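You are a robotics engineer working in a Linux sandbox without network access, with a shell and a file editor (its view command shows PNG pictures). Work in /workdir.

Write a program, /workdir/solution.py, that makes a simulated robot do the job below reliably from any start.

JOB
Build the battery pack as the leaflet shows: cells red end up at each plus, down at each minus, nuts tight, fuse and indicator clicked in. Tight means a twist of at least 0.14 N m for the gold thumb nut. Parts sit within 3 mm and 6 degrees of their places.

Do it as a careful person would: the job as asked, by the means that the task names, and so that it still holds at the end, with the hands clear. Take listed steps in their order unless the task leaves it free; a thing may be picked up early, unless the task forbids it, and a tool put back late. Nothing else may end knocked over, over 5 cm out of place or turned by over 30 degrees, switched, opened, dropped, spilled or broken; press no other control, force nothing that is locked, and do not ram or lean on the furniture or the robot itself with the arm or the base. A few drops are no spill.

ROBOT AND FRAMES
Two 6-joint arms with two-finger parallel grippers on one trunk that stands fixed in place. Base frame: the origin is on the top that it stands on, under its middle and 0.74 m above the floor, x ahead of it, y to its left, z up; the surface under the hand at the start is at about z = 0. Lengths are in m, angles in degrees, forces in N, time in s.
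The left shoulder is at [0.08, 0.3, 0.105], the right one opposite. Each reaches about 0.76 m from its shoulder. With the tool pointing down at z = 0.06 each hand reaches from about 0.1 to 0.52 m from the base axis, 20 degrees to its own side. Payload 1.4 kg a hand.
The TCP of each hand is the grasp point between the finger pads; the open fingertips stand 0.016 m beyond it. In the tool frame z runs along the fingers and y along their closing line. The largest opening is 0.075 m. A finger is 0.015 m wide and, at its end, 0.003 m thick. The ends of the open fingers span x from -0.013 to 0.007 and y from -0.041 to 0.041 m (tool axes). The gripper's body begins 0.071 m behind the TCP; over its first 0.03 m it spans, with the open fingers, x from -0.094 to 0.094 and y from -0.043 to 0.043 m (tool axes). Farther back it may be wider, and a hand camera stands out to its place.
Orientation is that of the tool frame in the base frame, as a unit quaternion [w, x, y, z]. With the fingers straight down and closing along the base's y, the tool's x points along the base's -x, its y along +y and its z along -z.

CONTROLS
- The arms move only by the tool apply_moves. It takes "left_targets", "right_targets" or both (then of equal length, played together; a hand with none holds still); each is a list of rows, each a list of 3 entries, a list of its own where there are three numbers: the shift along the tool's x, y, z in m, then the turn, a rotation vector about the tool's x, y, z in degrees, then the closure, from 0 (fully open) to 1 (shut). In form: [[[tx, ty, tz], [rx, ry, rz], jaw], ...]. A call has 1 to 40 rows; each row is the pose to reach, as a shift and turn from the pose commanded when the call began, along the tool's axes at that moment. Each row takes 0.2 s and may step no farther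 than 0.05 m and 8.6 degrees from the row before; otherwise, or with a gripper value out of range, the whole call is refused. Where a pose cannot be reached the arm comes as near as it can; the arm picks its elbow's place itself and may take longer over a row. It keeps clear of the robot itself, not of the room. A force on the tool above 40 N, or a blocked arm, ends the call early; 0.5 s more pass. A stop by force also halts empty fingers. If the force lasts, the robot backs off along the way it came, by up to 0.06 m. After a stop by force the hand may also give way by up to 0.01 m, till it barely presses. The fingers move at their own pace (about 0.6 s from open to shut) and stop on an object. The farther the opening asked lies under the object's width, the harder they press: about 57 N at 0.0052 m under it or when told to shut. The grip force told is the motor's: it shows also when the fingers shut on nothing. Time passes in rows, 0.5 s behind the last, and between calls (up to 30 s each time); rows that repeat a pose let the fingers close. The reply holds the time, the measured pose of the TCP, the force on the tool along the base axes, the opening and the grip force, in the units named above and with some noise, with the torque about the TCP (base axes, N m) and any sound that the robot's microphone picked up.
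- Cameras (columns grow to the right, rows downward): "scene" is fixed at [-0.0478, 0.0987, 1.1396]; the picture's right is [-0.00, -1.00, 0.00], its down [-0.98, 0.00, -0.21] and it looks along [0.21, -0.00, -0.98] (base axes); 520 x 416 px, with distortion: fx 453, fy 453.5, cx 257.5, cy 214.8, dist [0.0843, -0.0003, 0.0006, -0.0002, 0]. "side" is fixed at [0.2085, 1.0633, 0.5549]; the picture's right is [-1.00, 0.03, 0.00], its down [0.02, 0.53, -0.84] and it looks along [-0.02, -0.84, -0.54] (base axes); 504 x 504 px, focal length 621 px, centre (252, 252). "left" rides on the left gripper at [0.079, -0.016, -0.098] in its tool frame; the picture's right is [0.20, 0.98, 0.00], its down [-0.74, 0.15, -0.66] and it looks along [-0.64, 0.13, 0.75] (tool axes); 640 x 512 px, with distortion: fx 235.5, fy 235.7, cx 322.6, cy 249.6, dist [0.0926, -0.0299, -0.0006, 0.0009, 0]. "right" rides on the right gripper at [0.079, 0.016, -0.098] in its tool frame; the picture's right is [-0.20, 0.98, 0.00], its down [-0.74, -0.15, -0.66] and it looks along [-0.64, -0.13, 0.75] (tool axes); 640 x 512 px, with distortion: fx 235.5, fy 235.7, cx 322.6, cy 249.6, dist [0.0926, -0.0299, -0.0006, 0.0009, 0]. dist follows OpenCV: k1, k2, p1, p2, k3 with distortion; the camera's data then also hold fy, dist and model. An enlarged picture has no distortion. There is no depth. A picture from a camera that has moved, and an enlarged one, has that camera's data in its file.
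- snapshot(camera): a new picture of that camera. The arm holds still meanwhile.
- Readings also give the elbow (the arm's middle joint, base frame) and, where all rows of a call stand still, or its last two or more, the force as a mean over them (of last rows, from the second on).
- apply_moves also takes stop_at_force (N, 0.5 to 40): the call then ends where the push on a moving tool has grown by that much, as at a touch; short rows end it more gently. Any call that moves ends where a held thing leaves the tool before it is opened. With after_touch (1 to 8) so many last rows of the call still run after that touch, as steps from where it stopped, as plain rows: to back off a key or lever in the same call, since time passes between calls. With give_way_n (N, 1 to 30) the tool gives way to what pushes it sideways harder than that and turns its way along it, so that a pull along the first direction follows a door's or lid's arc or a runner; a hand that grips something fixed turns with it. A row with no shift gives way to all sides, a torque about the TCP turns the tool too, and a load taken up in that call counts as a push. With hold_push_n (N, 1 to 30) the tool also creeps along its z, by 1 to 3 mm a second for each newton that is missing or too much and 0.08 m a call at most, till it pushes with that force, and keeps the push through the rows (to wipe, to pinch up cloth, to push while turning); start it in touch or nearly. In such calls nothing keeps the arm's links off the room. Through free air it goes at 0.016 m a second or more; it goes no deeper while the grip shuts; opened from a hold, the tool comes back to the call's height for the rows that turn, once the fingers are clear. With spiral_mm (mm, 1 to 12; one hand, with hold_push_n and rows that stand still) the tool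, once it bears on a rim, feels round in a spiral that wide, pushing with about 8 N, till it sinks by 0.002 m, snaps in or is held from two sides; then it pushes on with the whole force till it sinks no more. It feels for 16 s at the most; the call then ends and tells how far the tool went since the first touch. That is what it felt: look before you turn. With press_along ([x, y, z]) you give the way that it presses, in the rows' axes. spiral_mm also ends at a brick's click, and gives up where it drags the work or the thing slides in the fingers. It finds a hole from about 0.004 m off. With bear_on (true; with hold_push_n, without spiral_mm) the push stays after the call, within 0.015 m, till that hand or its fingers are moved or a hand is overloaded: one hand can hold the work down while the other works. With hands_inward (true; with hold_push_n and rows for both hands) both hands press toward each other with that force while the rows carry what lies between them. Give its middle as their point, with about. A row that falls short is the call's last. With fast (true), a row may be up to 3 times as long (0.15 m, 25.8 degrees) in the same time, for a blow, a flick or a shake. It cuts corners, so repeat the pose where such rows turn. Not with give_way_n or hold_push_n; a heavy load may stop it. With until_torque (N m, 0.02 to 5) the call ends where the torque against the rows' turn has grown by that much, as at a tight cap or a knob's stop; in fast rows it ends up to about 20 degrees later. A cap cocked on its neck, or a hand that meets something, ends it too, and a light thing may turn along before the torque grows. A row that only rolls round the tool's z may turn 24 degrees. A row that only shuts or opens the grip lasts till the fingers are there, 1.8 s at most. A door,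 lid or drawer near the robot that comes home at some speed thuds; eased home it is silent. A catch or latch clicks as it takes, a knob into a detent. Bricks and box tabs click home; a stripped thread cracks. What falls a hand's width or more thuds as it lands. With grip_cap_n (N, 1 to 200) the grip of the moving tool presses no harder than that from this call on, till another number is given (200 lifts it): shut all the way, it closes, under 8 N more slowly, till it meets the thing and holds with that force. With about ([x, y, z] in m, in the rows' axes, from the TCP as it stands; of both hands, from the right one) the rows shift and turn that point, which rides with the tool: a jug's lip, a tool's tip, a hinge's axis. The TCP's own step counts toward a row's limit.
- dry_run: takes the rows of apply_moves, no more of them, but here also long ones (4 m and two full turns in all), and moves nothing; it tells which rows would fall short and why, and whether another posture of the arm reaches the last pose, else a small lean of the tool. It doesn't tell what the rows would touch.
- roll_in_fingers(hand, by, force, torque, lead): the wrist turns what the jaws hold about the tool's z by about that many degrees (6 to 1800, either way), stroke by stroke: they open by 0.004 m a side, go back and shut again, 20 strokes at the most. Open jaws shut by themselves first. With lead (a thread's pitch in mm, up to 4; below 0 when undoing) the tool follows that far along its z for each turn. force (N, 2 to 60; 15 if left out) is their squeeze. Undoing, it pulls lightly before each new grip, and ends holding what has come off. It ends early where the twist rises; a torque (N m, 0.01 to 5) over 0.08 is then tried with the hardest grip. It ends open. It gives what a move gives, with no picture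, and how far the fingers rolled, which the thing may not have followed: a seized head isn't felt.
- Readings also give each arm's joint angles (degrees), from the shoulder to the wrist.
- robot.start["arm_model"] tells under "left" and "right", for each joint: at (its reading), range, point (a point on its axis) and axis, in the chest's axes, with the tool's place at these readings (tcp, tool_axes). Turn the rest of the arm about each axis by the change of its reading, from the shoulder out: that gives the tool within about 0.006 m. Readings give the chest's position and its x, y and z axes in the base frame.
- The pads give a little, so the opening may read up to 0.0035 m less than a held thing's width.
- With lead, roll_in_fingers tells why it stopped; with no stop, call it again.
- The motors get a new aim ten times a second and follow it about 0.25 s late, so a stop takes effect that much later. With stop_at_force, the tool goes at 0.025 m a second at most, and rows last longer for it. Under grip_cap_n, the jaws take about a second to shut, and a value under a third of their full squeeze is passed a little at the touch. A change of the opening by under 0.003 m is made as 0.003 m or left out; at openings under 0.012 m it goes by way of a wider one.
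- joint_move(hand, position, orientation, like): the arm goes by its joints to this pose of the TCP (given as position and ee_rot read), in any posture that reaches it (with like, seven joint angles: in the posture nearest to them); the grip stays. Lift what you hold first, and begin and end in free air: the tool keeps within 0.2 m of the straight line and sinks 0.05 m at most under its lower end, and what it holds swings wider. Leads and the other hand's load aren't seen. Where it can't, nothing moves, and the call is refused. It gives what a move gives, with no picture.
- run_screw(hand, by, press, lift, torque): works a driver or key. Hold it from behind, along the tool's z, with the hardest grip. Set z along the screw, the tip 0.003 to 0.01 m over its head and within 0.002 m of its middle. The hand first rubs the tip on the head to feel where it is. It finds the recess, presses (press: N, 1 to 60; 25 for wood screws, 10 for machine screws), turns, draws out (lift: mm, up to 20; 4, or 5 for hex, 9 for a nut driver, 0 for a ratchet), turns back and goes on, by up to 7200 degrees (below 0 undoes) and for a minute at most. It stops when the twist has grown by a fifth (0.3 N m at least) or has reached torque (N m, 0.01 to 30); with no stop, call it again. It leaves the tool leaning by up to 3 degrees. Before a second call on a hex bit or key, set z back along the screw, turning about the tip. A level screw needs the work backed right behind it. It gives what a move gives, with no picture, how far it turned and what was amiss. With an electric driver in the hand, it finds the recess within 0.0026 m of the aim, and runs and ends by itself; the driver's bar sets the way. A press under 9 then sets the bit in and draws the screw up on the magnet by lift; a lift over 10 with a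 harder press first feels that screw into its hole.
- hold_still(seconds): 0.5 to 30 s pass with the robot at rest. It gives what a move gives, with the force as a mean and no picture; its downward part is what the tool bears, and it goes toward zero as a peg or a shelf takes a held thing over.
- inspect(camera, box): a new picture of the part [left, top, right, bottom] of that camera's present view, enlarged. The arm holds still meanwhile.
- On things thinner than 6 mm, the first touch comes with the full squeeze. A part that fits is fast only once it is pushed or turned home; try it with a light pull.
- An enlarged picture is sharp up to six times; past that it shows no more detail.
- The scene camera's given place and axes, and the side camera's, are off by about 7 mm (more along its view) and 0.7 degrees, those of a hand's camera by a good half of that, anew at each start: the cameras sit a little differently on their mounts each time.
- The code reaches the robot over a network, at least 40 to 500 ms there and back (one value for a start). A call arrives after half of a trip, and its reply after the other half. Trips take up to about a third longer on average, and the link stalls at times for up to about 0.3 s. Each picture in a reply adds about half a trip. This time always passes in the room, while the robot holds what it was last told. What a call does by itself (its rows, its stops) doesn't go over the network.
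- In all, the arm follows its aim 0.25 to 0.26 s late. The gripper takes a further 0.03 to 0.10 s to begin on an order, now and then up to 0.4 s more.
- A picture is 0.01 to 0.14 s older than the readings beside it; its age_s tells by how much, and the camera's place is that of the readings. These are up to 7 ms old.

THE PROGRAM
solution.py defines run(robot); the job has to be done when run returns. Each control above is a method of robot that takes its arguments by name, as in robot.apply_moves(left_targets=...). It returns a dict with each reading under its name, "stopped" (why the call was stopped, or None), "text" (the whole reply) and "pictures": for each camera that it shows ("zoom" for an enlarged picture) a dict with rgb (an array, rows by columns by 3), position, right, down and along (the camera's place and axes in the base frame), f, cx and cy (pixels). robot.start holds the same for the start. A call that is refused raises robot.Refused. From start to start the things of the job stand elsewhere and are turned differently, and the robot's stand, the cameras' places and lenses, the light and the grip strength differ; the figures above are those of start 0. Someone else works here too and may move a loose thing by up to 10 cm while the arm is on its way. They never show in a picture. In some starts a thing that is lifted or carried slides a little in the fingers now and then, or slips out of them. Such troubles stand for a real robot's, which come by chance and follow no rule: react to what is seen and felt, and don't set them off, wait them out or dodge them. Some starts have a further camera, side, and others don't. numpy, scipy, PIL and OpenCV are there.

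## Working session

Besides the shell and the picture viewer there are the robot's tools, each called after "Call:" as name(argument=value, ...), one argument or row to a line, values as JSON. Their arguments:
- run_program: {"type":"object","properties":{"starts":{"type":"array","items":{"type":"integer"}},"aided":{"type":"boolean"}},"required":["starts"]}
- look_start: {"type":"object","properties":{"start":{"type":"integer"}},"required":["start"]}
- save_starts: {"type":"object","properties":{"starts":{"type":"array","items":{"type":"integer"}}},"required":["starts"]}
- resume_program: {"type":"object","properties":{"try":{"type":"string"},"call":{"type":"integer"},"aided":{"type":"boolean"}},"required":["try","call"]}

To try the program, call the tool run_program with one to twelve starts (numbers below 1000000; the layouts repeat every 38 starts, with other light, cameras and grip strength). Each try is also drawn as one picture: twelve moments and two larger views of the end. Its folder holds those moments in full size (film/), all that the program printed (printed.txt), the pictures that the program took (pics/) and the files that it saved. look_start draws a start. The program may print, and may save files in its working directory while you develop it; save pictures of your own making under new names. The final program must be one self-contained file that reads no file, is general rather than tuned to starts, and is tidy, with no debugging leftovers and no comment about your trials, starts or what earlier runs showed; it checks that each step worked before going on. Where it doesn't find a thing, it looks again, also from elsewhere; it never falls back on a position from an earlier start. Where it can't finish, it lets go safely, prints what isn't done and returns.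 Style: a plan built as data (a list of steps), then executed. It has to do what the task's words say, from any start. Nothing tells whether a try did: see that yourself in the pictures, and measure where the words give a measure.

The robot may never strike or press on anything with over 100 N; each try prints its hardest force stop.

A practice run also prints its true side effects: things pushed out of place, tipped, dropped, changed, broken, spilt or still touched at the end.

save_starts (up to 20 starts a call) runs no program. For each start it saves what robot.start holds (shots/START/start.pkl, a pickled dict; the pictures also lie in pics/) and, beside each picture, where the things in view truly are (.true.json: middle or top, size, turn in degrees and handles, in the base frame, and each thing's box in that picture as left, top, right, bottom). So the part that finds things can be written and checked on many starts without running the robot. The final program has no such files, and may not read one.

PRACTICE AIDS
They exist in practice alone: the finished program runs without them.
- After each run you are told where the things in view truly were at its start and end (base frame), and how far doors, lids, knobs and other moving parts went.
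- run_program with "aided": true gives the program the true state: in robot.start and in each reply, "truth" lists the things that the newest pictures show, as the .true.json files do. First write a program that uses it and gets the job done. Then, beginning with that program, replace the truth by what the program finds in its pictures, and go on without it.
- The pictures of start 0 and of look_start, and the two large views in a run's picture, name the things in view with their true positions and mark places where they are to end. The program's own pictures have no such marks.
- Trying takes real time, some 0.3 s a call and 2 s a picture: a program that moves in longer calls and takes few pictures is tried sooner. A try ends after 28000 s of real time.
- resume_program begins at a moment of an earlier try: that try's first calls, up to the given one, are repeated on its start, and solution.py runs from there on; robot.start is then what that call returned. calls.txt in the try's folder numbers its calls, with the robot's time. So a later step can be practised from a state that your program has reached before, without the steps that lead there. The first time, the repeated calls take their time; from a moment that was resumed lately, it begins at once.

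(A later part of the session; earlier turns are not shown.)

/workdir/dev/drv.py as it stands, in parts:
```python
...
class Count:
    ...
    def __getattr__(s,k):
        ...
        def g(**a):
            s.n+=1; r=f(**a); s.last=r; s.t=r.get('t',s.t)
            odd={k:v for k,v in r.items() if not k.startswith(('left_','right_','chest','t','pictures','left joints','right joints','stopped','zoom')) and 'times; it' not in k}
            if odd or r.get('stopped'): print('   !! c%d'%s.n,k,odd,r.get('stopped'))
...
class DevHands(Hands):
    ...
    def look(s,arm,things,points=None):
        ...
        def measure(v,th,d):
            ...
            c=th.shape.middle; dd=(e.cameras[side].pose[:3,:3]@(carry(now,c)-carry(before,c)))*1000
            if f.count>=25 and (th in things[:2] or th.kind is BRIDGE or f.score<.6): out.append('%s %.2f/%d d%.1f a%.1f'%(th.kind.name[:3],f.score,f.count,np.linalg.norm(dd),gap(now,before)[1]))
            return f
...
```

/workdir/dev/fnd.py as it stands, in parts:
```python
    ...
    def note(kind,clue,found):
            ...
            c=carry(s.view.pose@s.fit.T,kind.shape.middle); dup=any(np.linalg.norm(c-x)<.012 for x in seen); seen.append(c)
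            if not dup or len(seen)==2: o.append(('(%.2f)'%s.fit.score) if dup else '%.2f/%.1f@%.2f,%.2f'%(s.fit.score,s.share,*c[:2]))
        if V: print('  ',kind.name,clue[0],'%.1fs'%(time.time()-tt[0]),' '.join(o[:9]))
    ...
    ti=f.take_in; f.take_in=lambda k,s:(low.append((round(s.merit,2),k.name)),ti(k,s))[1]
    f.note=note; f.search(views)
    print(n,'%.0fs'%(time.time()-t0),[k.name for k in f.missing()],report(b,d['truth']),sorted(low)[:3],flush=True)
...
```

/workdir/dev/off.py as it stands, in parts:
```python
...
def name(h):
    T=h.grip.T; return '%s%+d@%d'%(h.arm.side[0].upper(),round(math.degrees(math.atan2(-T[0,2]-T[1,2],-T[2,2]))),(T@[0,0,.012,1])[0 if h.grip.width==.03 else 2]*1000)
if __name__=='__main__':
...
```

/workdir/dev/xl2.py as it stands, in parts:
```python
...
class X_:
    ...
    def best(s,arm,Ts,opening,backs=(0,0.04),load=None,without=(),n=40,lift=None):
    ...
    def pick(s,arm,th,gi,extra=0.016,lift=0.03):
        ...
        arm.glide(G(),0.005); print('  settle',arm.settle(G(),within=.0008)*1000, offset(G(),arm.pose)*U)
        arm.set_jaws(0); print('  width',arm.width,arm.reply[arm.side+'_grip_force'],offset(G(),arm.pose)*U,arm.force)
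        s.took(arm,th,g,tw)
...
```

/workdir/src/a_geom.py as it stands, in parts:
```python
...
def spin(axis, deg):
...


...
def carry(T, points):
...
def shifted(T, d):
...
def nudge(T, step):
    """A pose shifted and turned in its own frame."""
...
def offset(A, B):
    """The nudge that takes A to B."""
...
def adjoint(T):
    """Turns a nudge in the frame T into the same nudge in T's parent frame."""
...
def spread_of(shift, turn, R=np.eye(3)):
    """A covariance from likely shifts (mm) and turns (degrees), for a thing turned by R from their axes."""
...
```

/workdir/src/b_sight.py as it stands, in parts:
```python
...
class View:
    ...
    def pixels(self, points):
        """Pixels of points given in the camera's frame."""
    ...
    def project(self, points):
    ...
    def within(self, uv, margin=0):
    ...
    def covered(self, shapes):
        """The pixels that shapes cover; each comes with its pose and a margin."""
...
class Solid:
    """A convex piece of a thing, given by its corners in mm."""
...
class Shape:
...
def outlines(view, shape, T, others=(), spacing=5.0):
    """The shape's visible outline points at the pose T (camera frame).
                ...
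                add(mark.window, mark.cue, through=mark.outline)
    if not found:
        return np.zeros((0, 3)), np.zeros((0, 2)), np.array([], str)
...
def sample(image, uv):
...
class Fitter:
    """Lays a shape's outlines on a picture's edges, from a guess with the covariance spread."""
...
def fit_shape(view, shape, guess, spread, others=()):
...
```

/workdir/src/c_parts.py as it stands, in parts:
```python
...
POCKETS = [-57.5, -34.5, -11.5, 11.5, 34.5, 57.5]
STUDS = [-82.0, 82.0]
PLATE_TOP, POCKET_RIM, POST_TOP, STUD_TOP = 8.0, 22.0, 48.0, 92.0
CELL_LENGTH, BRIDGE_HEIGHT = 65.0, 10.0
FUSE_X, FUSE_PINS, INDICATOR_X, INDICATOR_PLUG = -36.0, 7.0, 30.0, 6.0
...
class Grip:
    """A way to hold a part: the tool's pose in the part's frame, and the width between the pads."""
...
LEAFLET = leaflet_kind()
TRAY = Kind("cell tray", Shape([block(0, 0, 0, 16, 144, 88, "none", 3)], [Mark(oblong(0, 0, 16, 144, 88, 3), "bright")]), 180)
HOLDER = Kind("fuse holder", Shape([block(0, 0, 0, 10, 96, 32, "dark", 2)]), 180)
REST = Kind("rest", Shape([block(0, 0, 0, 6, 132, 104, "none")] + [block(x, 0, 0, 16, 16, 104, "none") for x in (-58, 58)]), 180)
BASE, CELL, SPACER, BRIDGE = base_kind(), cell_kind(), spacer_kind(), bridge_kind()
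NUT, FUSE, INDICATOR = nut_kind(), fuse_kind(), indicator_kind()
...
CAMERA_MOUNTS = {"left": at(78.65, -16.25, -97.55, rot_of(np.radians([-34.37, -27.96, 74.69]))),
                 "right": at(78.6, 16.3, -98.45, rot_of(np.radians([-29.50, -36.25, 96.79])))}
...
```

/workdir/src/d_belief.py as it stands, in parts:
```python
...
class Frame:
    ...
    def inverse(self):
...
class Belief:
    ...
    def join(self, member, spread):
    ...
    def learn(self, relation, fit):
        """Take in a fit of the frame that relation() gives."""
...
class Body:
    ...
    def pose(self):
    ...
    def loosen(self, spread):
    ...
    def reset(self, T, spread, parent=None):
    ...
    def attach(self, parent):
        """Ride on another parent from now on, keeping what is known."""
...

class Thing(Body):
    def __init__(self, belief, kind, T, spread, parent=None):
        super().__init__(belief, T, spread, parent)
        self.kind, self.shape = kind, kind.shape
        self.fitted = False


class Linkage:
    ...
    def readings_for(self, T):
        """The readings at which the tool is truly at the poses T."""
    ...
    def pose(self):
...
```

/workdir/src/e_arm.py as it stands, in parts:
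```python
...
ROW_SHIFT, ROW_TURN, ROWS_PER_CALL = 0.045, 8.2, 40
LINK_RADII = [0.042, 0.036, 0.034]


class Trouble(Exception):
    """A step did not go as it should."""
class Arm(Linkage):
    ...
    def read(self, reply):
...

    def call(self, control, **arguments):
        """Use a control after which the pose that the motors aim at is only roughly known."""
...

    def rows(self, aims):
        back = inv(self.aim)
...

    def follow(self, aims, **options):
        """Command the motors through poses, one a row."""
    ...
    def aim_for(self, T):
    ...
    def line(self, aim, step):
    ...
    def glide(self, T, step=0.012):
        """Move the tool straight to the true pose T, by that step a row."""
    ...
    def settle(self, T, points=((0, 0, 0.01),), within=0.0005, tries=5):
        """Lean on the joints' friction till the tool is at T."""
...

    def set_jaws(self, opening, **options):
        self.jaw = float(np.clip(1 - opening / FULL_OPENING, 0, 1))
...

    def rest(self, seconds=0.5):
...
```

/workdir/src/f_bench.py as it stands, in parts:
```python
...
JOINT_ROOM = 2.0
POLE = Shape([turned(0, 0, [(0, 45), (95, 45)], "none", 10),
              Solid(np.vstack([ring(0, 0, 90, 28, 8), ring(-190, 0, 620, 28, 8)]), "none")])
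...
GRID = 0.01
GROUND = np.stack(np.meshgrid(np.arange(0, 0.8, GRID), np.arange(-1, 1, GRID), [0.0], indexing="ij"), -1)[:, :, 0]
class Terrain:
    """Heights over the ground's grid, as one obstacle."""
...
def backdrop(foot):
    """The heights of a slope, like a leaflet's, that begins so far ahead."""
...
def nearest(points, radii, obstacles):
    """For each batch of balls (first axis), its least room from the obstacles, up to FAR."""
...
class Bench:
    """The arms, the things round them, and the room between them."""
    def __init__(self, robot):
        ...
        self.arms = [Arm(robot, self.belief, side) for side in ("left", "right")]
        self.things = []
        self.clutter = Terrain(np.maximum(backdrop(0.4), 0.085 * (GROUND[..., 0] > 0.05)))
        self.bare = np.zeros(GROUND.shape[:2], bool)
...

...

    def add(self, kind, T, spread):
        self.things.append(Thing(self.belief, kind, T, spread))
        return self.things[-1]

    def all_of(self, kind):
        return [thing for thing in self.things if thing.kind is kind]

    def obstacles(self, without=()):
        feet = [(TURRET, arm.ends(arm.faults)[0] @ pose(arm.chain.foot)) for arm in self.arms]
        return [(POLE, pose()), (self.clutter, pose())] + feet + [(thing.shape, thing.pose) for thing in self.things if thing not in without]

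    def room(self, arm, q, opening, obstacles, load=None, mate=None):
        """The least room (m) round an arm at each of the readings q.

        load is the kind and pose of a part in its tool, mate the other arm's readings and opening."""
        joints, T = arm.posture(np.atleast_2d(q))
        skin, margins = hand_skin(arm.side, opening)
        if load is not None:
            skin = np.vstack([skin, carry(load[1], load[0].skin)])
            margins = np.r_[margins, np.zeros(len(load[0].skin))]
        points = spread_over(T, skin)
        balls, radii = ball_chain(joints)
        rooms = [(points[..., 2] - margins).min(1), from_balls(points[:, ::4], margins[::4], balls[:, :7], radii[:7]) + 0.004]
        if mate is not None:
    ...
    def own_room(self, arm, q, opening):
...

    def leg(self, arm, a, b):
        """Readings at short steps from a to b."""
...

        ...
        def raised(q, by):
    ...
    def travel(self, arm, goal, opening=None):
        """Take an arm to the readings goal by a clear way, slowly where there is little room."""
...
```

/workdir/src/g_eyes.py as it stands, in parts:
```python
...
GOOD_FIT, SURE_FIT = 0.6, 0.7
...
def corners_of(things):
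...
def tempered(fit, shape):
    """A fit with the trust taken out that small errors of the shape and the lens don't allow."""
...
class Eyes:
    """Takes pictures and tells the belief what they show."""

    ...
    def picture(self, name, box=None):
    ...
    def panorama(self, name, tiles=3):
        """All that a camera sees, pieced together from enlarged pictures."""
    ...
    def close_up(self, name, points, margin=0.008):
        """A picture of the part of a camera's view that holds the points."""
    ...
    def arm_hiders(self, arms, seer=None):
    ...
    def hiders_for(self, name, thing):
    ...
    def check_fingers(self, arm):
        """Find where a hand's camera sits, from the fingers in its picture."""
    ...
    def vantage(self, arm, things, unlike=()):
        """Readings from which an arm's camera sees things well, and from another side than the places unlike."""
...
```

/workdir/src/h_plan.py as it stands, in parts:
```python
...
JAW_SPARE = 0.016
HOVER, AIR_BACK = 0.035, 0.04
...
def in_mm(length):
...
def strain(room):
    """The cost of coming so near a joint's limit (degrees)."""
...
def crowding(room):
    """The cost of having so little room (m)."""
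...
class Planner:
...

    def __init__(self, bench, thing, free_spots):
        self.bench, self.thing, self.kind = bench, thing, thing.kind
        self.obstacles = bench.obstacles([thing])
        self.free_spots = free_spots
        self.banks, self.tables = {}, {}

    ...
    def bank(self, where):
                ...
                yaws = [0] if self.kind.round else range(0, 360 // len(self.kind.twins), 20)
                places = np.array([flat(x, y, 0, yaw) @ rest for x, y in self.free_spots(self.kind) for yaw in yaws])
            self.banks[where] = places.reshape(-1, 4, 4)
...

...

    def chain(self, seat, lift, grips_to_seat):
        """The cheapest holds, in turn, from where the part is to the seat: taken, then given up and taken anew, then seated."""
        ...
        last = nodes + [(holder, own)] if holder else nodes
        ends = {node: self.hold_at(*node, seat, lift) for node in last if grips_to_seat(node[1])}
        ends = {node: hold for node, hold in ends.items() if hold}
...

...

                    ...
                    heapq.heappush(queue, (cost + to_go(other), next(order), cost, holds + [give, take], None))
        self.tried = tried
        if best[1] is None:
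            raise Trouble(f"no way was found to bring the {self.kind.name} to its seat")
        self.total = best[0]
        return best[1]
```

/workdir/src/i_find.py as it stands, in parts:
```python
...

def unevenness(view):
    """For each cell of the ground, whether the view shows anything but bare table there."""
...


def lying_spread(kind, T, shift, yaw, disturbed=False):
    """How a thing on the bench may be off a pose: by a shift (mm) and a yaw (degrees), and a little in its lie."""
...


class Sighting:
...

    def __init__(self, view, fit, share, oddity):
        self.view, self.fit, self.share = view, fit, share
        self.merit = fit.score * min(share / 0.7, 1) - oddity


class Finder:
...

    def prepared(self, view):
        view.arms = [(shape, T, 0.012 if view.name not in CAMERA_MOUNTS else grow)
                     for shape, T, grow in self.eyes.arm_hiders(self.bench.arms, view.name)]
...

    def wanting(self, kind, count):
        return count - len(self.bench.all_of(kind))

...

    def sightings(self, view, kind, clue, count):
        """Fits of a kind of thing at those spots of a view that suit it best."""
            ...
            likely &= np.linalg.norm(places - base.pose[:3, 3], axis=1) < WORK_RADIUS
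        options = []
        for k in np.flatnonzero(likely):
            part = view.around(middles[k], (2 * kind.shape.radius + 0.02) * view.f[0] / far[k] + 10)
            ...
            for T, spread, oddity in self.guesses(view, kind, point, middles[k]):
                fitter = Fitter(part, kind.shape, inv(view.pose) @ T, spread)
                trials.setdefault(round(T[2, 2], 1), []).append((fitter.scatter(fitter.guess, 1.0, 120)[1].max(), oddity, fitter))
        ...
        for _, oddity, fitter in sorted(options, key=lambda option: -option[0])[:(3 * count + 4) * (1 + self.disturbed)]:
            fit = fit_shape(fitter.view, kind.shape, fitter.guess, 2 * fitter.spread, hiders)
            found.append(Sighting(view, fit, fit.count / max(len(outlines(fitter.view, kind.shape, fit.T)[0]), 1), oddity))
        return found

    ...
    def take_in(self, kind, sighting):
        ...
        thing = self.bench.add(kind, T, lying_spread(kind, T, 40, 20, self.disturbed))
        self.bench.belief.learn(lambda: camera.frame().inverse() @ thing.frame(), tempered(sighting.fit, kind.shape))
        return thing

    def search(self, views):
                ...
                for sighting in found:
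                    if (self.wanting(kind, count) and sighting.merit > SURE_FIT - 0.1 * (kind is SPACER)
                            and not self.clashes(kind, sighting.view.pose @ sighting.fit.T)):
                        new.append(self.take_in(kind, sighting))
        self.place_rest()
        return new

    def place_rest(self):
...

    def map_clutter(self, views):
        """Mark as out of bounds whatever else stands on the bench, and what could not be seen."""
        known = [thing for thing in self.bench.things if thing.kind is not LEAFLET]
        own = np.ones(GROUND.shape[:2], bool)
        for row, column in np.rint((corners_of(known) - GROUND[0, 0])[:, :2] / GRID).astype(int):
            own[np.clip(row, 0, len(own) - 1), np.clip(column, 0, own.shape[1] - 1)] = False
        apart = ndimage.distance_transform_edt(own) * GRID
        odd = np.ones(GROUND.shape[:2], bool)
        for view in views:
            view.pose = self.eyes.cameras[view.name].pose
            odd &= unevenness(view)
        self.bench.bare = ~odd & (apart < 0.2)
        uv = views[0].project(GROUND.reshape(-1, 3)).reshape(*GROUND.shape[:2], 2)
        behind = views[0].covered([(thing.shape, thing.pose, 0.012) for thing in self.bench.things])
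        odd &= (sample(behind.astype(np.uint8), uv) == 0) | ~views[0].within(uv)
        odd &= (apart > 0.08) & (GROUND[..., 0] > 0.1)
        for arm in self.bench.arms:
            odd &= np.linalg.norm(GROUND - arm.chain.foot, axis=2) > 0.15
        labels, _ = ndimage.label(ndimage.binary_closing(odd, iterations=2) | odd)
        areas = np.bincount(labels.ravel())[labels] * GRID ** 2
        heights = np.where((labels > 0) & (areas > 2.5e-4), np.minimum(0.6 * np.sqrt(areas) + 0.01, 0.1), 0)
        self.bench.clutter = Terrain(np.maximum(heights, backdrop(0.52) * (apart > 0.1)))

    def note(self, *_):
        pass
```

```bash
cd /workdir; export OMP_NUM_THREADS=1; python3 - <<'E'
p='src/f_bench.py'; s=open(p).read()
s=s.replace('''        self.things = []
''','''        self.things, self.lost = [], {}
''')
old=s[s.index('    def add(self, kind, T, spread):'):s.index('    def all_of')]
new='''    def add(self, kind, T, spread):
        """A thing is found: a new one, or one that was lost."""
        for thing in self.lost:
            if thing.kind is kind:
                thing.reset(T, spread)
                self.things += [thing] + self.lost.pop(thing)
                return thing
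        self.things.append(Thing(self.belief, kind, T, spread))
        return self.things[-1]

    def lose(self, thing):
        """Forget where a thing is; what is fitted to the base goes with it."""
        for arm in self.arms:
            if arm.held is thing:
                arm.held = None
        thing.step, thing.examined = None, False
        self.lost[thing] = self.pack()[1:] if thing.kind is BASE else []
        self.things = [other for other in self.things if other is not thing and other not in self.lost[thing]]

    def pack(self):
        return self.all_of(BASE) + [thing for thing in self.things if thing.step]

'''
s=s.replace(old,new)
s=s.replace('''    def leg(self, arm, a, b):''','''    def free_spots(self, kind):
        """Places on the bare table where a part may be stood."""
        spots = GROUND[1::2, 1::2][ndimage.binary_erosion(self.bare, iterations=3)[1::2, 1::2]]
        spots = spots[(spots[:, 0] > 0.1) & (spots[:, 0] < 0.47)]
        room = nearest(spots[:, None] + 0.004 * Z, np.array([kind.shape.half[:2].max() + 0.02]), self.obstacles())
        return spots[room > 0.02][:, :2]

    def leg(self, arm, a, b):''')
s=s.replace('''    def all_of(self, kind):
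        return [thing for thing in self.things if thing.kind is kind]

''','''    def all_of(self, kind):
        return [thing for thing in self.things if thing.kind is kind]

''')
open(p,'w').write(s)

p='src/d_belief.py'; s=open(p).read()
s=s.replace('''class Thing(Body):
    def __init__''','''class Thing(Body):
    """A thing on the bench; step is the step of the plan by which it was fitted, if it is."""

    def __init__''')
s=s.replace("        self.fitted = False\n","        self.step, self.examined = None, False\n")
open(p,'w').write(s)

p='src/h_plan.py'; s=open(p).read()
s=s.replace("def __init__(self, bench, thing, free_spots):","def __init__(self, bench, thing):").replace("        self.free_spots = free_spots\n","").replace("self.free_spots(self.kind)","self.bench.free_spots(self.kind)")
s=s.replace("def chain(self, seat, lift, grips_to_seat):","def chain(self, seat, lift):").replace(" for node in last if grips_to_seat(node[1])}"," for node in last}")
open(p,'w').write(s)

p='src/e_arm.py'; s=open(p).read()
s=s.replace('''LINK_RADII = [0.042, 0.036, 0.034]
''','''LINK_RADII = [0.042, 0.036, 0.034]
STIFFNESS = np.array([80, 80, 80, 10, 10, 10])
''')
old=s[s.index('    def call(self, control'):s.index('    def rows(self')]
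s=s.replace(old,'')
s=s.replace('''    def set_jaws(self''','''    def steer(self, here, T):
        """Go on to T, making up for how far the tool is from where it should be now."""
        self.trim = np.clip(self.trim + 0.7 * (self.readings_for(here) - self.q), -2.5, 2.5)
        self.glide(T, 0.003)

    def bear_down(self, T, point, force):
        """Aim the soft joints so far beyond the pose T that a point of the tool presses straight down with a force."""
        places = self.chain.tool(np.vstack([self.q, self.q + 1e-3 * np.eye(6)]))[:, :3] @ np.r_[point, 1]
        torques = (places[1:] - places[0]) / math.radians(1e-3) @ (-force * Z)
        aim = self.chain.tool(self.readings_for(T) + np.degrees(torques / STIFFNESS))
        self.follow(self.line(aim, 0.004) + [aim])

    def set_jaws(self''')
open(p,'w').write(s)

p='src/i_find.py'; s=open(p).read()
s=s.replace("def __init__(self, view, fit, share, oddity):\n        self.view, self.fit, self.share = view, fit, share","def __init__(self, view, fit, share, oddity):\n        self.view, self.fit = view, fit")
s=s.replace('''    def sightings(self, view, kind, clue, count):''','''    def looks_of(self, kind):
        """A kind's shape; for the base, with what has been fitted to it."""
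        riders = [(inv(base.pose) @ thing.pose, thing.shape) for base, things in self.bench.lost.items()
                  if base.kind is kind for thing in things]
        return Shape(kind.shape.solids + [Solid(carry(T, solid.corners) / MM, solid.cue) for T, shape in riders
                                          for solid in shape.solids], kind.shape.marks)

    def sightings(self, view, kind, clue, count):''')
s=s.replace('''        options = []
        for k in np.flatnonzero(likely):''','''        shape, options = self.looks_of(kind), []
        for k in np.flatnonzero(likely):''')
s=s.replace("Fitter(part, kind.shape,","Fitter(part, shape,").replace("fit_shape(fitter.view, kind.shape,","fit_shape(fitter.view, shape,").replace("outlines(fitter.view, kind.shape,","outlines(fitter.view, shape,")
s=s.replace("sighting.merit > SURE_FIT - 0.1 * (kind is SPACER)","sighting.merit > (GOOD_FIT if kind in (SPACER, TRAY, LEAFLET) else SURE_FIT)")
s=s.replace('''                        new.append(self.take_in(kind, sighting))
''','''                        new.append(self.take_in(kind, sighting))
            if kind is BASE and self.wanting(kind, count):
                break
''')
old=s[s.index('def unevenness(view):'):s.index('def lying_spread')]
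new='''def on_ground(view, mask):
    """For each cell of the ground, whether it lies in a mask of the view or outside the picture."""
    uv = view.project(GROUND.reshape(-1, 3)).reshape(*GROUND.shape[:2], 2)
    size = max(round(view.f[0] / 180), 1)
    return (sample(cv2.blur(mask.astype(np.float32), (size, size)), uv) > 0.3) | ~view.within(uv, size + 3)


def unlike_table(view):
    """The pixels that show anything but bare table."""
    _, saturation, value = tints(view)
    log = np.log(value + 0.05)
    return (saturation > 0.22) | (np.abs(log) > 0.7) | (cv2.morphologyEx(log, cv2.MORPH_GRADIENT, np.ones((5, 5))) > 0.22)


'''
s=s.replace(old,new)
old=s[s.index('    def map_clutter(self, views):'):s.index('    def note(')]
new='''    def map_clutter(self, views):
        """Mark as out of bounds whatever else stands on the bench, and what could not be seen."""
        bench, shape = self.bench, GROUND.shape[:2]
        away = np.ones(shape, bool)
        cells = (corners_of([thing for thing in bench.things if thing.kind is not LEAFLET]) - GROUND[0, 0])[:, :2] / GRID
        away[tuple(np.clip(np.rint(cells), 0, np.array(shape) - 1).astype(int).T)] = False
        apart = ndimage.distance_transform_edt(away) * GRID
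        odd, shaded, known = np.ones(shape, bool), np.ones(shape, bool), np.zeros(shape, bool)
        for view in views:
            view.pose = self.eyes.cameras[view.name].pose
            arms = view.covered(view.arms + [(POLE, pose(), 0.02)])
            outside = on_ground(view, np.zeros_like(arms))
            odd &= on_ground(view, unlike_table(view) | arms)
            shaded &= on_ground(view, arms) & ~outside
            known |= on_ground(view, view.covered([(thing.shape, thing.pose, 0.012) for thing in bench.things])) & ~outside
        bench.bare = (~odd | known) & (apart < 0.2)
        odd &= ~known & (apart > 0.08) & (GROUND[..., 0] > 0.1)
        for arm in bench.arms:
            odd &= np.linalg.norm(GROUND - arm.chain.foot, axis=2) > 0.15
        labels = ndimage.label(odd & ~shaded | ndimage.binary_closing(odd & ~shaded, iterations=2))[0]
        areas = np.bincount(labels.ravel())[labels] * GRID ** 2
        heights = np.where((labels > 0) & (areas > 2.5e-4), np.minimum(0.6 * np.sqrt(areas) + 0.01, 0.1), 0.04 * (odd & shaded))
        bench.clutter = Terrain(np.maximum(heights, backdrop(0.52) * (apart > 0.1)))

'''
s=s.replace(old,new)
s=s.replace("view.arms = [(shape, T, 0.012 if view.name not in CAMERA_MOUNTS else grow)","view.arms = [(shape, T, grow if view.name in CAMERA_MOUNTS else 0.012)")
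open(p,'w').write(s)
E
cat > src/j_work.py <<'E'
from i_find import *

# -------------------------------------------------------------- the handwork

PARKED = np.array([-60.0, -32, 108, 80, 90, 0])
SEEN, HIDDEN, MISSING = "seen", "hidden", "missing"


class Moved(Trouble):
    """A thing is not quite where the plan took it to be."""


def doubts_about(thing):
    """How far a thing may have gone since it was last seen: a little, or more."""
    if isinstance(thing.parent, Arm):
        A = adjoint(inv(thing.T) @ pose((0, 0, 0.008)))
        return [A @ spread_of(*sizes) @ A.T for sizes in (((1.2, 0.4, 1.2), (1, 2, 1)), ((4, 0.6, 4), (2, 10, 2)))]
    R = thing.pose[:3, :3]
    yaw = 0.01 if thing.kind.round and abs(R[2, 2]) > 0.9 else 1
    if thing.step:
        return [spread_of(0.3, (0.3, 0.3, 0.2 * yaw), R), spread_of((1, 1, 3), (2, 2, yaw), R)]
    return [spread_of((1.5, 1.5, 0.3), (0.3, 0.3, 1.5 * yaw), R), spread_of((10, 10, 1.5), (1.5, 1.5, 12 * yaw), R)]


def box_round(points, margin):
    return np.vstack([points + margin, points - margin])


class Hands:
    """Takes parts up, passes them on and puts them down, looking at each stage."""

    def __init__(self, bench, eyes):
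        self.bench, self.eyes = bench, eyes

    def look(self, arm, things, points=None):
        """Measure things with a hand's camera, and tell for each whether it is seen, hidden or missing."""
        view = self.eyes.close_up(arm.side, corners_of(things) if points is None else points, 0.014)
        found = []
        for thing in things:
            fit = self.eyes.measure(view, thing, doubts_about(thing))
            found.append(HIDDEN if fit.count < 25 else SEEN if fit.score >= GOOD_FIT else MISSING)
        return found

    def park(self, arm):
        if np.abs(arm.q - PARKED).max() > 6:
            self.bench.travel(arm, PARKED)

    def go(self, arm, T, opening=None):
        q = arm.readings_for(T)
        if arm.chain.room(q) < 0.3:
            raise Moved(f"the {arm.side} arm doesn't reach")
        self.bench.travel(arm, q, opening)

    def visit(self, arm, things, unlike=()):
        """Take an arm to where its camera sees things well; False if there is no such place."""
        for _ in range(3):
            try:
                self.bench.travel(arm, self.eyes.vantage(arm, things, unlike))
                return True
            except Trouble:
                self.back_off(arm)
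        return False

    def back_off(self, arm):
        """Draw a hand straight back from whatever it is close to."""
        for _ in range(3):
            aims = [arm.pose, raised(arm.pose, 0.025), backed(arm.pose, 0.025)]
            q = arm.readings_for(np.array(aims))
            room = self.bench.own_room(arm, q, arm.opening) + [0.001, 0.002, 0] - (arm.chain.room(q) < [-9, 0.5, 0.5])
            if room[0] > 0.012 or room.argmax() == 0:
                return
            arm.glide(aims[room.argmax()], 0.006)

    def sight(self, arm, thing):
        """Look at the part that a hand is about to take, till it is seen to keep still."""
        first = before = carry(thing.pose, thing.shape.corners)
        for _ in range(6):
            found = self.look(arm, [thing])[0]
            if found != SEEN:
                break
            now = carry(thing.pose, thing.shape.corners)
            if np.linalg.norm(now - first, axis=1).max() > 0.014:
                raise Moved(f"the {thing.kind.name} lies a little elsewhere")
            if np.linalg.norm(now - before, axis=1).max() < 0.002:
                return
            before = now
        if not isinstance(thing.parent, Arm):
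            self.bench.lose(thing)
        raise Trouble(f"the {thing.kind.name} is not where it was")

    def grasp(self, hold, thing, away, way):
        """Come in on a part from so far away, and shut the fingers on it."""
        arm = hold.arm

        def tool(distance):
            return away(thing.pose @ hold.grasp, distance)

        self.go(arm, tool(way), hold.opening)
        self.sight(arm, thing)
        arm.glide(tool(0.02), 0.008)
        arm.settle(tool(0.02), within=0.001, tries=2)
        self.sight(arm, thing)
        arm.glide(tool(0), 0.005)
        arm.settle(tool(0), within=0.0009, tries=3)
        arm.set_jaws(0, grip_cap_n=200)
        if not -0.0045 < arm.width - hold.grip.width < 0.003:
            width = in_mm(arm.width)
            arm.set_jaws(hold.opening)
            arm.glide(away(arm.pose, way), 0.008)
            thing.examined = False
            thing.loosen(doubts_about(thing)[1])
            raise Trouble(f"the fingers shut to {width} mm on the {thing.kind.name}")
        pads, meant = pose((0, 0, 0.016 - hold.grip.depth)), inv(hold.grasp)
        slip = offset(pads, inv(arm.pose) @ thing.pose @ hold.grasp @ pads) * [1, 0, 1, 0, 1, 0]
        T = nudge(pads, slip) @ inv(pads) @ meant
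        A = adjoint(inv(T) @ pads)
        thing.reset(T, A @ spread_of((0.7, 0.3, 0.7), (1, 1.5, 1)) @ A.T, arm)
        arm.held, arm.grip = thing, hold.grip

    def check_grip(self, arm):
        thing = arm.held
        if arm.width < arm.grip.width - 0.006:
            self.bench.lose(thing)
            raise Trouble(f"the {thing.kind.name} has slipped out")

    def check_held(self, arm):
        self.check_grip(arm)
        self.look(arm, [arm.held])

    def release(self, arm, parent=None):
        arm.held.attach(parent)
        arm.held = None
        arm.set_jaws(arm.grip.width + JAW_SPARE)

    def take(self, hold, thing):
        arm = hold.arm
        self.park(self.bench.other(arm))
        self.grasp(hold, thing, raised, HOVER)
        arm.glide(raised(arm.pose, HOVER), 0.006)
        self.check_held(arm)

    def stand(self, hold, thing):
        """Put a held part down on the table."""
        arm, place = hold.arm, hold.place @ hold.twin
        self.park(self.bench.other(arm))
        self.go(arm, raised(hold.tool, HOVER))
        self.check_held(arm)
        tool = place @ inv(thing.T)
        arm.glide(raised(tool, 0.008), 0.008)
        arm.settle(raised(tool, 0.008), within=0.001, tries=2)
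        arm.glide(raised(tool, -0.005), 0.003)
        self.release(arm)
        thing.reset(shifted(place, (thing.pose - place)[:3, 3] * [1, 1, 0]), 2 * doubts_about(thing)[0])
        arm.glide(raised(arm.pose, HOVER), 0.006)
        self.sight(arm, thing)

    def pass_on(self, give, take, thing):
        """Pass a held part to the other hand."""
        giver, taker = give.arm, take.arm
        self.park(taker)
        self.go(giver, give.tool)
        self.check_held(giver)
        self.grasp(take, thing, backed, AIR_BACK)
        giver.held = None
        giver.set_jaws(give.opening)
        giver.glide(backed(giver.pose, AIR_BACK), 0.008)
        self.check_held(taker)

    def fetch(self, things, seat, lift):
        """Bring one of the things into a hold from which it can be seated; gives that hold and the thing."""
        for _ in range(12):
            holds, thing = self.first_chain(things, seat, lift)
            things = [thing]
            if not isinstance(thing.parent, Arm):
                self.take(holds[0], thing)
            elif len(holds) == 2:
                return holds[1], thing
            elif holds[1].in_air:
                self.pass_on(holds[1], holds[2], thing)
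            else:
                self.stand(holds[1], thing)
        raise Trouble(f"the {things[0].kind.name} does not come into a good grip")

    def first_chain(self, things, seat, lift):
        for thing in things:
            try:
                return Planner(self.bench, thing).chain(seat, lift), thing
            except Trouble:
                if thing is things[-1]:
                    raise
E
cat > src/k_seat.py <<'E'
from j_work import *

# ------------------------------------------- seating, pressing and screwing

PITCH = 0.001
TIGHT_TWIST = 0.2
RUNNING_GRIP = 15


def clicked(reply):
    return any(word in str(reply.get("heard")) for word in ("snap", "click"))


class Seating:
    """One part on its way into its seat."""

    def __init__(self, hands, step, thing, arm):
        self.hands, self.bench, self.step, self.thing, self.arm = hands, hands.bench, step, thing, arm
        self.on = self.bench.all_of(step.on)[0]
        self.seat = step.seat
        self.seer, self.clicked = arm, False
        corners = thing.shape.corners
        self.bottom = corners[(corners @ step.seat[2, :3]).argsort()[:24]]

    def tool(self, height):
        return raised(self.on.pose @ self.seat, height) @ inv(self.thing.T)

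    def height(self):
        return (inv(self.on.pose) @ self.thing.pose)[2, 3] - self.seat[2, 3]

    def astray(self, wander=np.zeros(3)):
        """How far the part's foot is to the side of its way in."""
        miss = carry(self.thing.pose, self.bottom) - carry(self.on.pose @ self.seat, self.bottom) - wander
        return np.linalg.norm(miss[:, :2], axis=1).max()

    def doubt(self):
        """How unsure it is where the part's foot is, seen from above."""
        frame = self.on.frame().inverse() @ self.thing.frame()
        A = frame.T[:2, :3] @ adjoint(pose(-self.bottom.mean(0)))[:3]
        return math.sqrt(np.linalg.eigvalsh(A @ self.bench.belief.spread(frame) @ A.T)[-1])

    def look(self, arm, wide=False):
        """Measure the part and the pack in one picture."""
        pack = [thing for thing in self.bench.pack() if thing is not self.thing]
        points = corners_of([self.thing])
        points = corners_of(pack + [self.thing]) if wide else box_round(np.vstack([points, points - self.height() * Z]), 0.025)
        part, base = self.hands.look(arm, [self.thing] + pack, points)[:2]
        if wide and base == MISSING:
            self.bench.lose(pack[0])
            raise Trouble("the base is not where it was")
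        return part

    def look_from_aside(self):
        other = self.bench.other(self.arm)
        if self.seer is self.arm and self.hands.visit(other, [self.thing, self.on], [self.arm.camera.pose[:3, 3]]):
            self.seer = other
            self.look(other, wide=True)
            self.look(other)

    def line_up(self, twin):
        """Bring the part over its seat, and measure both."""
        arm, clear = self.arm, self.step.clear
        self.seat = self.step.seat @ twin
        self.hands.park(self.bench.other(arm))
        self.hands.go(arm, self.tool(clear))
        self.hands.check_held(arm)
        self.look(arm, wide=True)
        if self.thing.shape.radius > 0.05:
            arm.glide(self.tool(clear + 0.004) @ pose((0, 0.035 * np.sign(arm.camera.T[1, 3]), 0)), 0.01)
            self.look(arm, wide=True)
        if arm.chain.room(arm.readings_for(np.array([self.tool(clear), self.tool(0)]))).min() < 0.3:
            raise Moved(f"the {self.thing.kind.name} has shifted in the fingers")
        arm.glide(self.tool(clear), 0.006)
        arm.settle(self.tool(clear), carry(self.thing.T, self.bottom), within=0.001, tries=3)

    def enter(self, wander):
        """Creep down to the seat's mouth and on, steering sideways; True if the part goes in."""
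        arm, mouth = self.arm, self.step.mouth
        aim = self.height()
        for _ in range(16):
            above = self.height() - mouth
            if above < -0.002 or aim < mouth - 0.008:
                break
            aim -= 0.0006 if 0.0005 < above < 0.004 and self.astray(wander) > self.step.play else 0.003
            arm.steer(shifted(self.tool(self.height()), wander), shifted(self.tool(aim), wander))
            self.note("creep", self.height(), self.astray())
        return self.height() < mouth - 0.0015

    def lower(self):
        """Let the part down as far as it goes freely."""
        step = self.step
        for beyond in (0.004, 0.009):
            if self.height() > step.let_go + 0.001:
                self.arm.glide(self.tool(step.let_go - beyond), 0.003)
                self.note("down", self.height(), self.astray())

    def insert(self, twin):
        """Line the held part up and lower it in; on a miss, lift it, look again and try a little aside."""
        arm, step = self.arm, self.step
        self.line_up(twin)
        over, wander = min(step.mouth + 0.008, step.clear), np.zeros(3)
        try:
            for attempt in range(8):
                arm.glide(self.tool(over), 0.005)
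                arm.settle(self.tool(over), carry(self.thing.T, self.bottom), within=0.0008, tries=2)
                self.hands.check_grip(arm)
                self.look(arm)
                self.note("doubt", self.height(), self.doubt())
                if attempt >= 2 or self.doubt() > step.play / 2:
                    self.look_from_aside()
                if self.enter(wander):
                    self.lower()
                elif step.kind in (FUSE, INDICATOR):
                    arm.bear_down(self.tool(self.height() - 0.001), self.thing.T[:3, 3], 5)
                self.look(self.seer)
                self.note("seen", self.height(), self.astray())
                if self.height() < step.let_go + step.spare:
                    return
                wander = np.r_[self.bench.rng.normal(0, 0.0002 * attempt, 2), 0]
            raise Trouble(f"the {self.thing.kind.name} does not go in")
        except Trouble:
            if arm.held:
                arm.glide(raised(arm.pose, step.clear - self.height()), 0.005)
            raise

    def press(self, tool, point, forces):
        """Press harder and harder till the click is heard; tool(sunk) is the tool's pose for the part so far down."""
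        arm, start, extra = self.arm, self.arm.pose[2, 3], 0.0
        for force in forces:
            sunk = start - arm.pose[2, 3]
            arm.bear_down(tool(sunk + 0.001), point, force + extra)
            extra = float(np.clip(extra + 0.6 * (force - arm.force[2]), -4, 4))
            self.note("press", start - arm.pose[2, 3], force / 1000)
            self.clicked = clicked(arm.reply)
            if self.clicked or start - arm.pose[2, 3] > 0.009:
                break
        arm.bear_down(tool(start - arm.pose[2, 3]), point, 0)
        arm.trim = np.zeros(6)

    def press_held(self):
        height = self.height()
        self.press(lambda sunk: self.tool(height - sunk), self.thing.T[:3, 3], (6, 10, 13, 16, 19, 22))

    def press_on_top(self):
        """Press the part home with the shut fingertips."""
        bench, thing = self.bench, self.thing
        options = []
        for arm, yaw, tilt in itertools.product(bench.arms, range(0, 360, 45), (0, 15, -15, 30, -30, 45, -45)):
            tip = np.array([1.0 if tilt == 0 else 6.5 if tilt < 0 else -4.5, 0, 16.4]) * MM
            tool = thing.pose @ pose((0, 0, thing.shape.corners[:, 2].max()), rot(Z, yaw) @ rot(Y, tilt) @ DOWN) @ pose(-tip)
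            q = arm.readings_for(np.array([raised(tool, -0.005), raised(tool, 0.02)]))
            if arm.chain.room(q).min() > JOINT_ROOM:
                cost = strain(arm.chain.room(q).min()) + crowding(bench.room(arm, q, 0, bench.obstacles([thing])).min())
                options.append((cost + abs(tilt) / 15, arm, inv(thing.pose) @ tool, tip))
        cost, arm, touch, tip = min(options, key=lambda option: option[0], default=(np.inf,) * 4)
        if np.isinf(cost):
            raise Trouble(f"no hand can press on the {thing.kind.name}")
        self.arm = self.seer = arm
        self.hands.park(bench.other(arm))
        self.hands.go(arm, raised(thing.pose @ touch, 0.02), 0.03)
        self.look(arm)
        arm.set_jaws(0)
        tool = thing.pose @ touch
        arm.glide(raised(tool, 0.005), 0.004)
        arm.settle(raised(tool, 0.005), [tip], within=0.0008, tries=3)
        arm.glide(raised(tool, -0.002), 0.002)
        height = arm.pose[2, 3] - tool[2, 3]
        self.press(lambda sunk: raised(tool, height - sunk), tip, (6, 12, 16, 20, 24, 28))
        arm.glide(raised(arm.pose, 0.025), 0.006)
        arm.set_jaws(0.04)
        self.expect(0 if self.clicked else self.height())

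    def expect(self, height):
        spread = spread_of((0.4, 0.4, 0.5 if self.clicked else 1.0), (0.4, 0.4, 0.01 if self.thing.kind.round else 0.3))
        self.thing.reset(raised(self.seat, height), spread, self.on)
        self.thing.step = self.step

    def leave(self, height=0.0):
        """Let the part go and rise clear of it."""
        self.hands.release(self.arm, self.on)
        self.expect(height)
        self.arm.glide(raised(self.arm.pose, 0.028), 0.006)

    def confirm(self):
        """Make sure that the part is to be seen at its seat."""
        found = self.look(self.seer)
        for arm in (self.arm, self.bench.other(self.arm)):
            if found != SEEN and self.hands.visit(arm, [self.thing]):
                found = self.look(arm)
        if found == MISSING:
            self.bench.lose(self.thing)
            raise Trouble(f"the {self.thing.kind.name} is not in its seat")
        self.note("home", self.height(), self.astray())


class Screwing:
    """Turns a nut on its stud, stroke by stroke."""

    def __init__(self, hands, nut):
        self.hands, self.bench, self.nut = hands, hands.bench, nut
        self.arm = self.grasp = self.first = self.last = None

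    def height(self):
        return self.nut.T[2, 3] - self.nut.step.seat[2, 3]

    def sweep(self, arm, grasp):
        """The angles between which an arm can turn the nut with a grasp, the greater first."""
        angles = np.arange(-360, 360, 6.0)
        q = arm.readings_for(raised(self.nut.pose @ spin(Z, angles) @ grasp, np.array([0, 0.025])[:, None, None]))
        free = (arm.chain.room(q).min(0) > 3) & np.r_[True, np.abs(np.diff(q[0], axis=0)).max(1) < 30]
        if free.any():
            free[free] = self.bench.room(arm, q[0][free], 36, self.bench.obstacles([self.nut])) > 0.0005
        labels, count = ndimage.label(free)
        runs = [angles[labels == k + 1] for k in range(count)]
        return [(run[-1], run[0]) for run in runs]

    def turn(self, start, end, rise, step=16, **options):
        """Swing the tool round the stud, so far above the grasp."""
        angles = np.linspace(start, end, math.ceil(abs(end - start) / step) + 1)[1:]
        self.arm.follow([self.arm.aim_for(self.tool(a, rise)) for a in angles], **options)

    def tool(self, turned_to, rise):
        return raised(self.nut.pose @ spin(Z, turned_to) @ self.grasp, rise)

    def catch_thread(self, arm, grasp):
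        """With the grip that set the nut on, turn it back a little and then on."""
        self.arm, self.grasp = arm, grasp
        for first, last in self.sweep(arm, grasp):
            if last <= 0 <= first:
                arm.trim = np.zeros(6)
                self.turn(0, first, -0.004, fast=True)
                self.turn(first, last, -0.004, fast=True)

    def come_to(self):
        """Choose the hand and the grasp with the longest stroke, and set the open fingers round the nut."""
        options = [((first - last) * (1 - 0.12 * grip.cost), arm, grip.T, first, last) for arm in self.bench.arms
                   for grip in NUT.grips if grip.T[2, 2] < -0.6 for first, last in self.sweep(arm, grip.T)]
        merit, self.arm, self.grasp, self.first, self.last = max(options, key=lambda option: option[0], default=(0,) * 5)
        if merit < 20:
            raise Trouble("no hand can turn the nut")
        self.hands.park(self.bench.other(self.arm))
        self.hands.go(self.arm, self.tool(self.first, 0.025), 0.036)
        self.look(0.025)
        self.arm.glide(self.tool(self.first, 0.002), 0.005)

    def look(self, margin=0.006):
        things = self.bench.all_of(BASE) + self.bench.all_of(BRIDGE) + [self.nut]
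        if self.hands.look(self.arm, things, box_round(corners_of([self.nut]), margin))[-1] == MISSING:
            raise Trouble("the nut is not to be seen on its stud")

    def stroke(self, most, tighten):
        """Grip, turn by so many degrees at most, let go and swing back; gives the twists felt on the way."""
        arm, at, twists = self.arm, self.first, []
        end = max(self.last, self.first - most)
        arm.settle(self.tool(at, 0), within=0.001, tries=2)
        arm.set_jaws(0, grip_cap_n=200 if tighten else RUNNING_GRIP)
        if abs(arm.width - NUT.grips[0].width) > 0.004:
            raise Trouble(f"the fingers shut to {in_mm(arm.width)} mm on the nut")
        arm.trim = np.zeros(6)
        while at > end and not (len(twists) >= 3 and min(twists[-3:]) > TIGHT_TWIST):
            to = max(at - (10 if twists and twists[-1] > 0.11 else 24), end) if tighten else end
            self.turn(at, to, -0.003, 8 if tighten else 16, fast=not tighten)
            twists.append(arm.torque @ arm.pose[:3, 2] / arm.pose[2, 2])
            at = to
        arm.set_jaws(0.036)
        self.turn(at, self.first, 0.002, 22, fast=True)
        self.nut.T = raised(self.nut.T, -PITCH * (self.first - at) / 360)
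        self.nut.loosen(spread_of((0.05, 0.05, 0.25), (0.1, 0.1, 0.01)))
        self.look()
        self.note(self.first - at, twists)
        return twists

    def run_down(self, height):
        """Turn the nut lightly till it is down to a height over its seat."""
        self.come_to()
        for _ in range(math.ceil(4000 / (self.first - self.last))):
            if self.height() < height + 0.0001:
                return self.rise()
            self.stroke(max((self.height() - height) / PITCH * 360, 60), tighten=False)
        raise Trouble("the nut does not run down")

    def tighten(self):
        """Turn the nut with the full grip till the twist stays high and the nut is down."""
        self.come_to()
        twists = []
        for _ in range(math.ceil(1300 / (self.first - self.last))):
            twists += self.stroke(360, tighten=True)
            if len(twists) >= 3 and min(twists[-3:]) > TIGHT_TWIST and self.height() < 0.0015:
                return self.rise()
        self.rise()
        if np.mean(twists[-12:]) < 0.16:
            raise Trouble("the nut does not come tight")

    def rise(self):
        self.arm.glide(raised(self.arm.pose, 0.025), 0.006)

    def note(self, *_):
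        pass


Seating.note = Screwing.note
E
cat > src/l_job.py <<'E'
from k_seat import *

# ----------------------------------------------------------------- the plan

class Step:
    """One line of the plan: an action on the part of a kind whose seat is a pose on another part.

    Heights over the seat (mm): clear of the pack, the mouth where the part enters, and where it may be let go,
    give or take the spare. play is how far it may be to the side and still enter."""

    def __init__(self, text, action, kind, on, seat, clear=0, mouth=0, let_go=0, spare=2.5, play=1.0):
        self.text, self.action, self.kind, self.on, self.seat = text, action, kind, on, seat
        self.clear, self.mouth, self.let_go, self.spare, self.play = (v * MM for v in (clear, mouth, let_go, spare, play))


def make_plan():
    cell = dict(clear=73, mouth=14, let_go=2, play=1.2)
    nut_height = PLATE_TOP + CELL_LENGTH + BRIDGE_HEIGHT
    plan = [Step(f"cell red end up at plus {k + 1}", "seat", CELL, BASE, at(x, 0, PLATE_TOP), **cell)
            for k, x in enumerate(POCKETS[::2])]
    plan += [Step(f"cell red end down at minus {k + 1}", "seat", CELL, BASE, at(x, 0, PLATE_TOP + CELL_LENGTH, rot(X, 180)), **cell)
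             for k, x in enumerate(POCKETS[1::2])]
    plan += [Step("spacer over the cells", "seat", SPACER, BASE, at(0, 0, POST_TOP), 54, 44, 1, play=0.8),
             Step("bridge on the cells", "seat", BRIDGE, BASE, at(0, 0, PLATE_TOP + CELL_LENGTH), 30, 19, 1, play=0.8)]
    plan += [Step(f"nut {k + 1} on its stud", "screw_on", NUT, BASE, at(STUDS[k], 0, nut_height), 21, 9, 5.5, 2.0, 0.8) for k in (0, 1)]
    plan += [Step(f"nut {k + 1} tight", "tighten", NUT, BASE, at(STUDS[k], 0, nut_height)) for k in (1, 0, 1)]
    plan += [Step("fuse clicked in", "click_in", FUSE, BRIDGE, at(FUSE_X, 0, BRIDGE_HEIGHT - FUSE_PINS), 19, 7, 4, 1.6, 0.5),
             Step("indicator clicked in", "click_in", INDICATOR, BRIDGE, at(INDICATOR_X, 0, BRIDGE_HEIGHT - INDICATOR_PLUG),
                  19, 6, 3.5, 1.4, 0.6)]
    return plan


OUTLOOKS = (-60, 45, -10, 85, -100, 20, -35)
TRIES = 8


class Job:
    """Carries the steps out, and recovers from what goes wrong."""

    def __init__(self, robot):
        self.robot = robot
        self.bench = Bench(robot)
        self.eyes = Eyes(self.bench)
        self.finder, self.hands = Finder(self.bench, self.eyes), Hands(self.bench, self.eyes)
        self.mapped = self.oriented = False

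    def swing_to(self, angle):
        for arm in self.bench.arms:
            q = np.r_[angle, PARKED[1:]]
            if np.abs(arm.q - q).max() > 6 and (angle == PARKED[0] or self.bench.own_room(arm, q, arm.opening)[0] > 0):
                self.bench.travel(arm, q)

    def survey(self):
        """Look over the bench with the arms here and there, till nothing is missing."""
        bench, eyes, finder = self.bench, self.eyes, self.finder
        views, first = [], []
        if not self.mapped:
            first = [copy.copy(eyes.lenses["scene"])]
            first[0].name, first[0].arms = "scene", finder.arms_in("scene")
        for k, angle in enumerate(OUTLOOKS):
            self.swing_to(angle)
            views.append(finder.prepared(eyes.panorama("scene")))
            if k == 0 and self.mapped:
                self.recheck(views[0])
            if k or self.mapped:
                finder.search(views[-2:] if bench.all_of(BASE) else views)
            for name in eyes.cameras:
                if k and name != "scene" and finder.missing():
                    finder.search([finder.prepared(eyes.panorama(name))])
            if not any(kind.grips or kind is BASE or k < 2 and not self.mapped for kind in finder.missing()):
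                break
        wanting = [kind.name for kind in finder.missing() if kind not in FIXTURES]
        if bench.all_of(BASE) and not self.mapped:
            finder.map_clutter(views + first)
            self.mapped = finder.disturbed = True
        if wanting:
            print("not found:", ", ".join(wanting))

    def recheck(self, view):
        """Forget the loose things that a view shows to have gone."""
        for thing in list(self.bench.things):
            if thing.parent is None and thing.kind not in FIXTURES:
                frame, fit = self.eyes.fit(view, thing, doubts_about(thing)[0])
                if fit.count >= 25 and fit.score < 0.45:
                    self.bench.lose(thing)

    def get_bearings(self):
        """Let each arm learn its faults from two views of the base, or of what is nearer to it."""
        bench = self.bench
        for arm in bench.arms:
            self.hands.park(bench.other(arm))
            self.eyes.check_fingers(arm)
            marks = [thing for thing in bench.things if thing.kind in (BASE, TRAY, SPACER)]
            mark = min(marks, key=lambda thing: np.linalg.norm(thing.pose[:3, 3] - arm.chain.foot) - 0.25 * (thing.kind is BASE))
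            places = []
            for _ in range(2):
                if self.hands.visit(arm, [mark], places):
                    places.append(arm.camera.pose[:3, 3])
                    if self.hands.look(arm, [mark])[0] == MISSING and mark.kind is BASE:
                        bench.lose(mark)
                        raise Trouble("the base is not where it was")
        self.oriented = True

    def examine(self, thing):
        """See from close by how a part lies."""
        bench = self.bench
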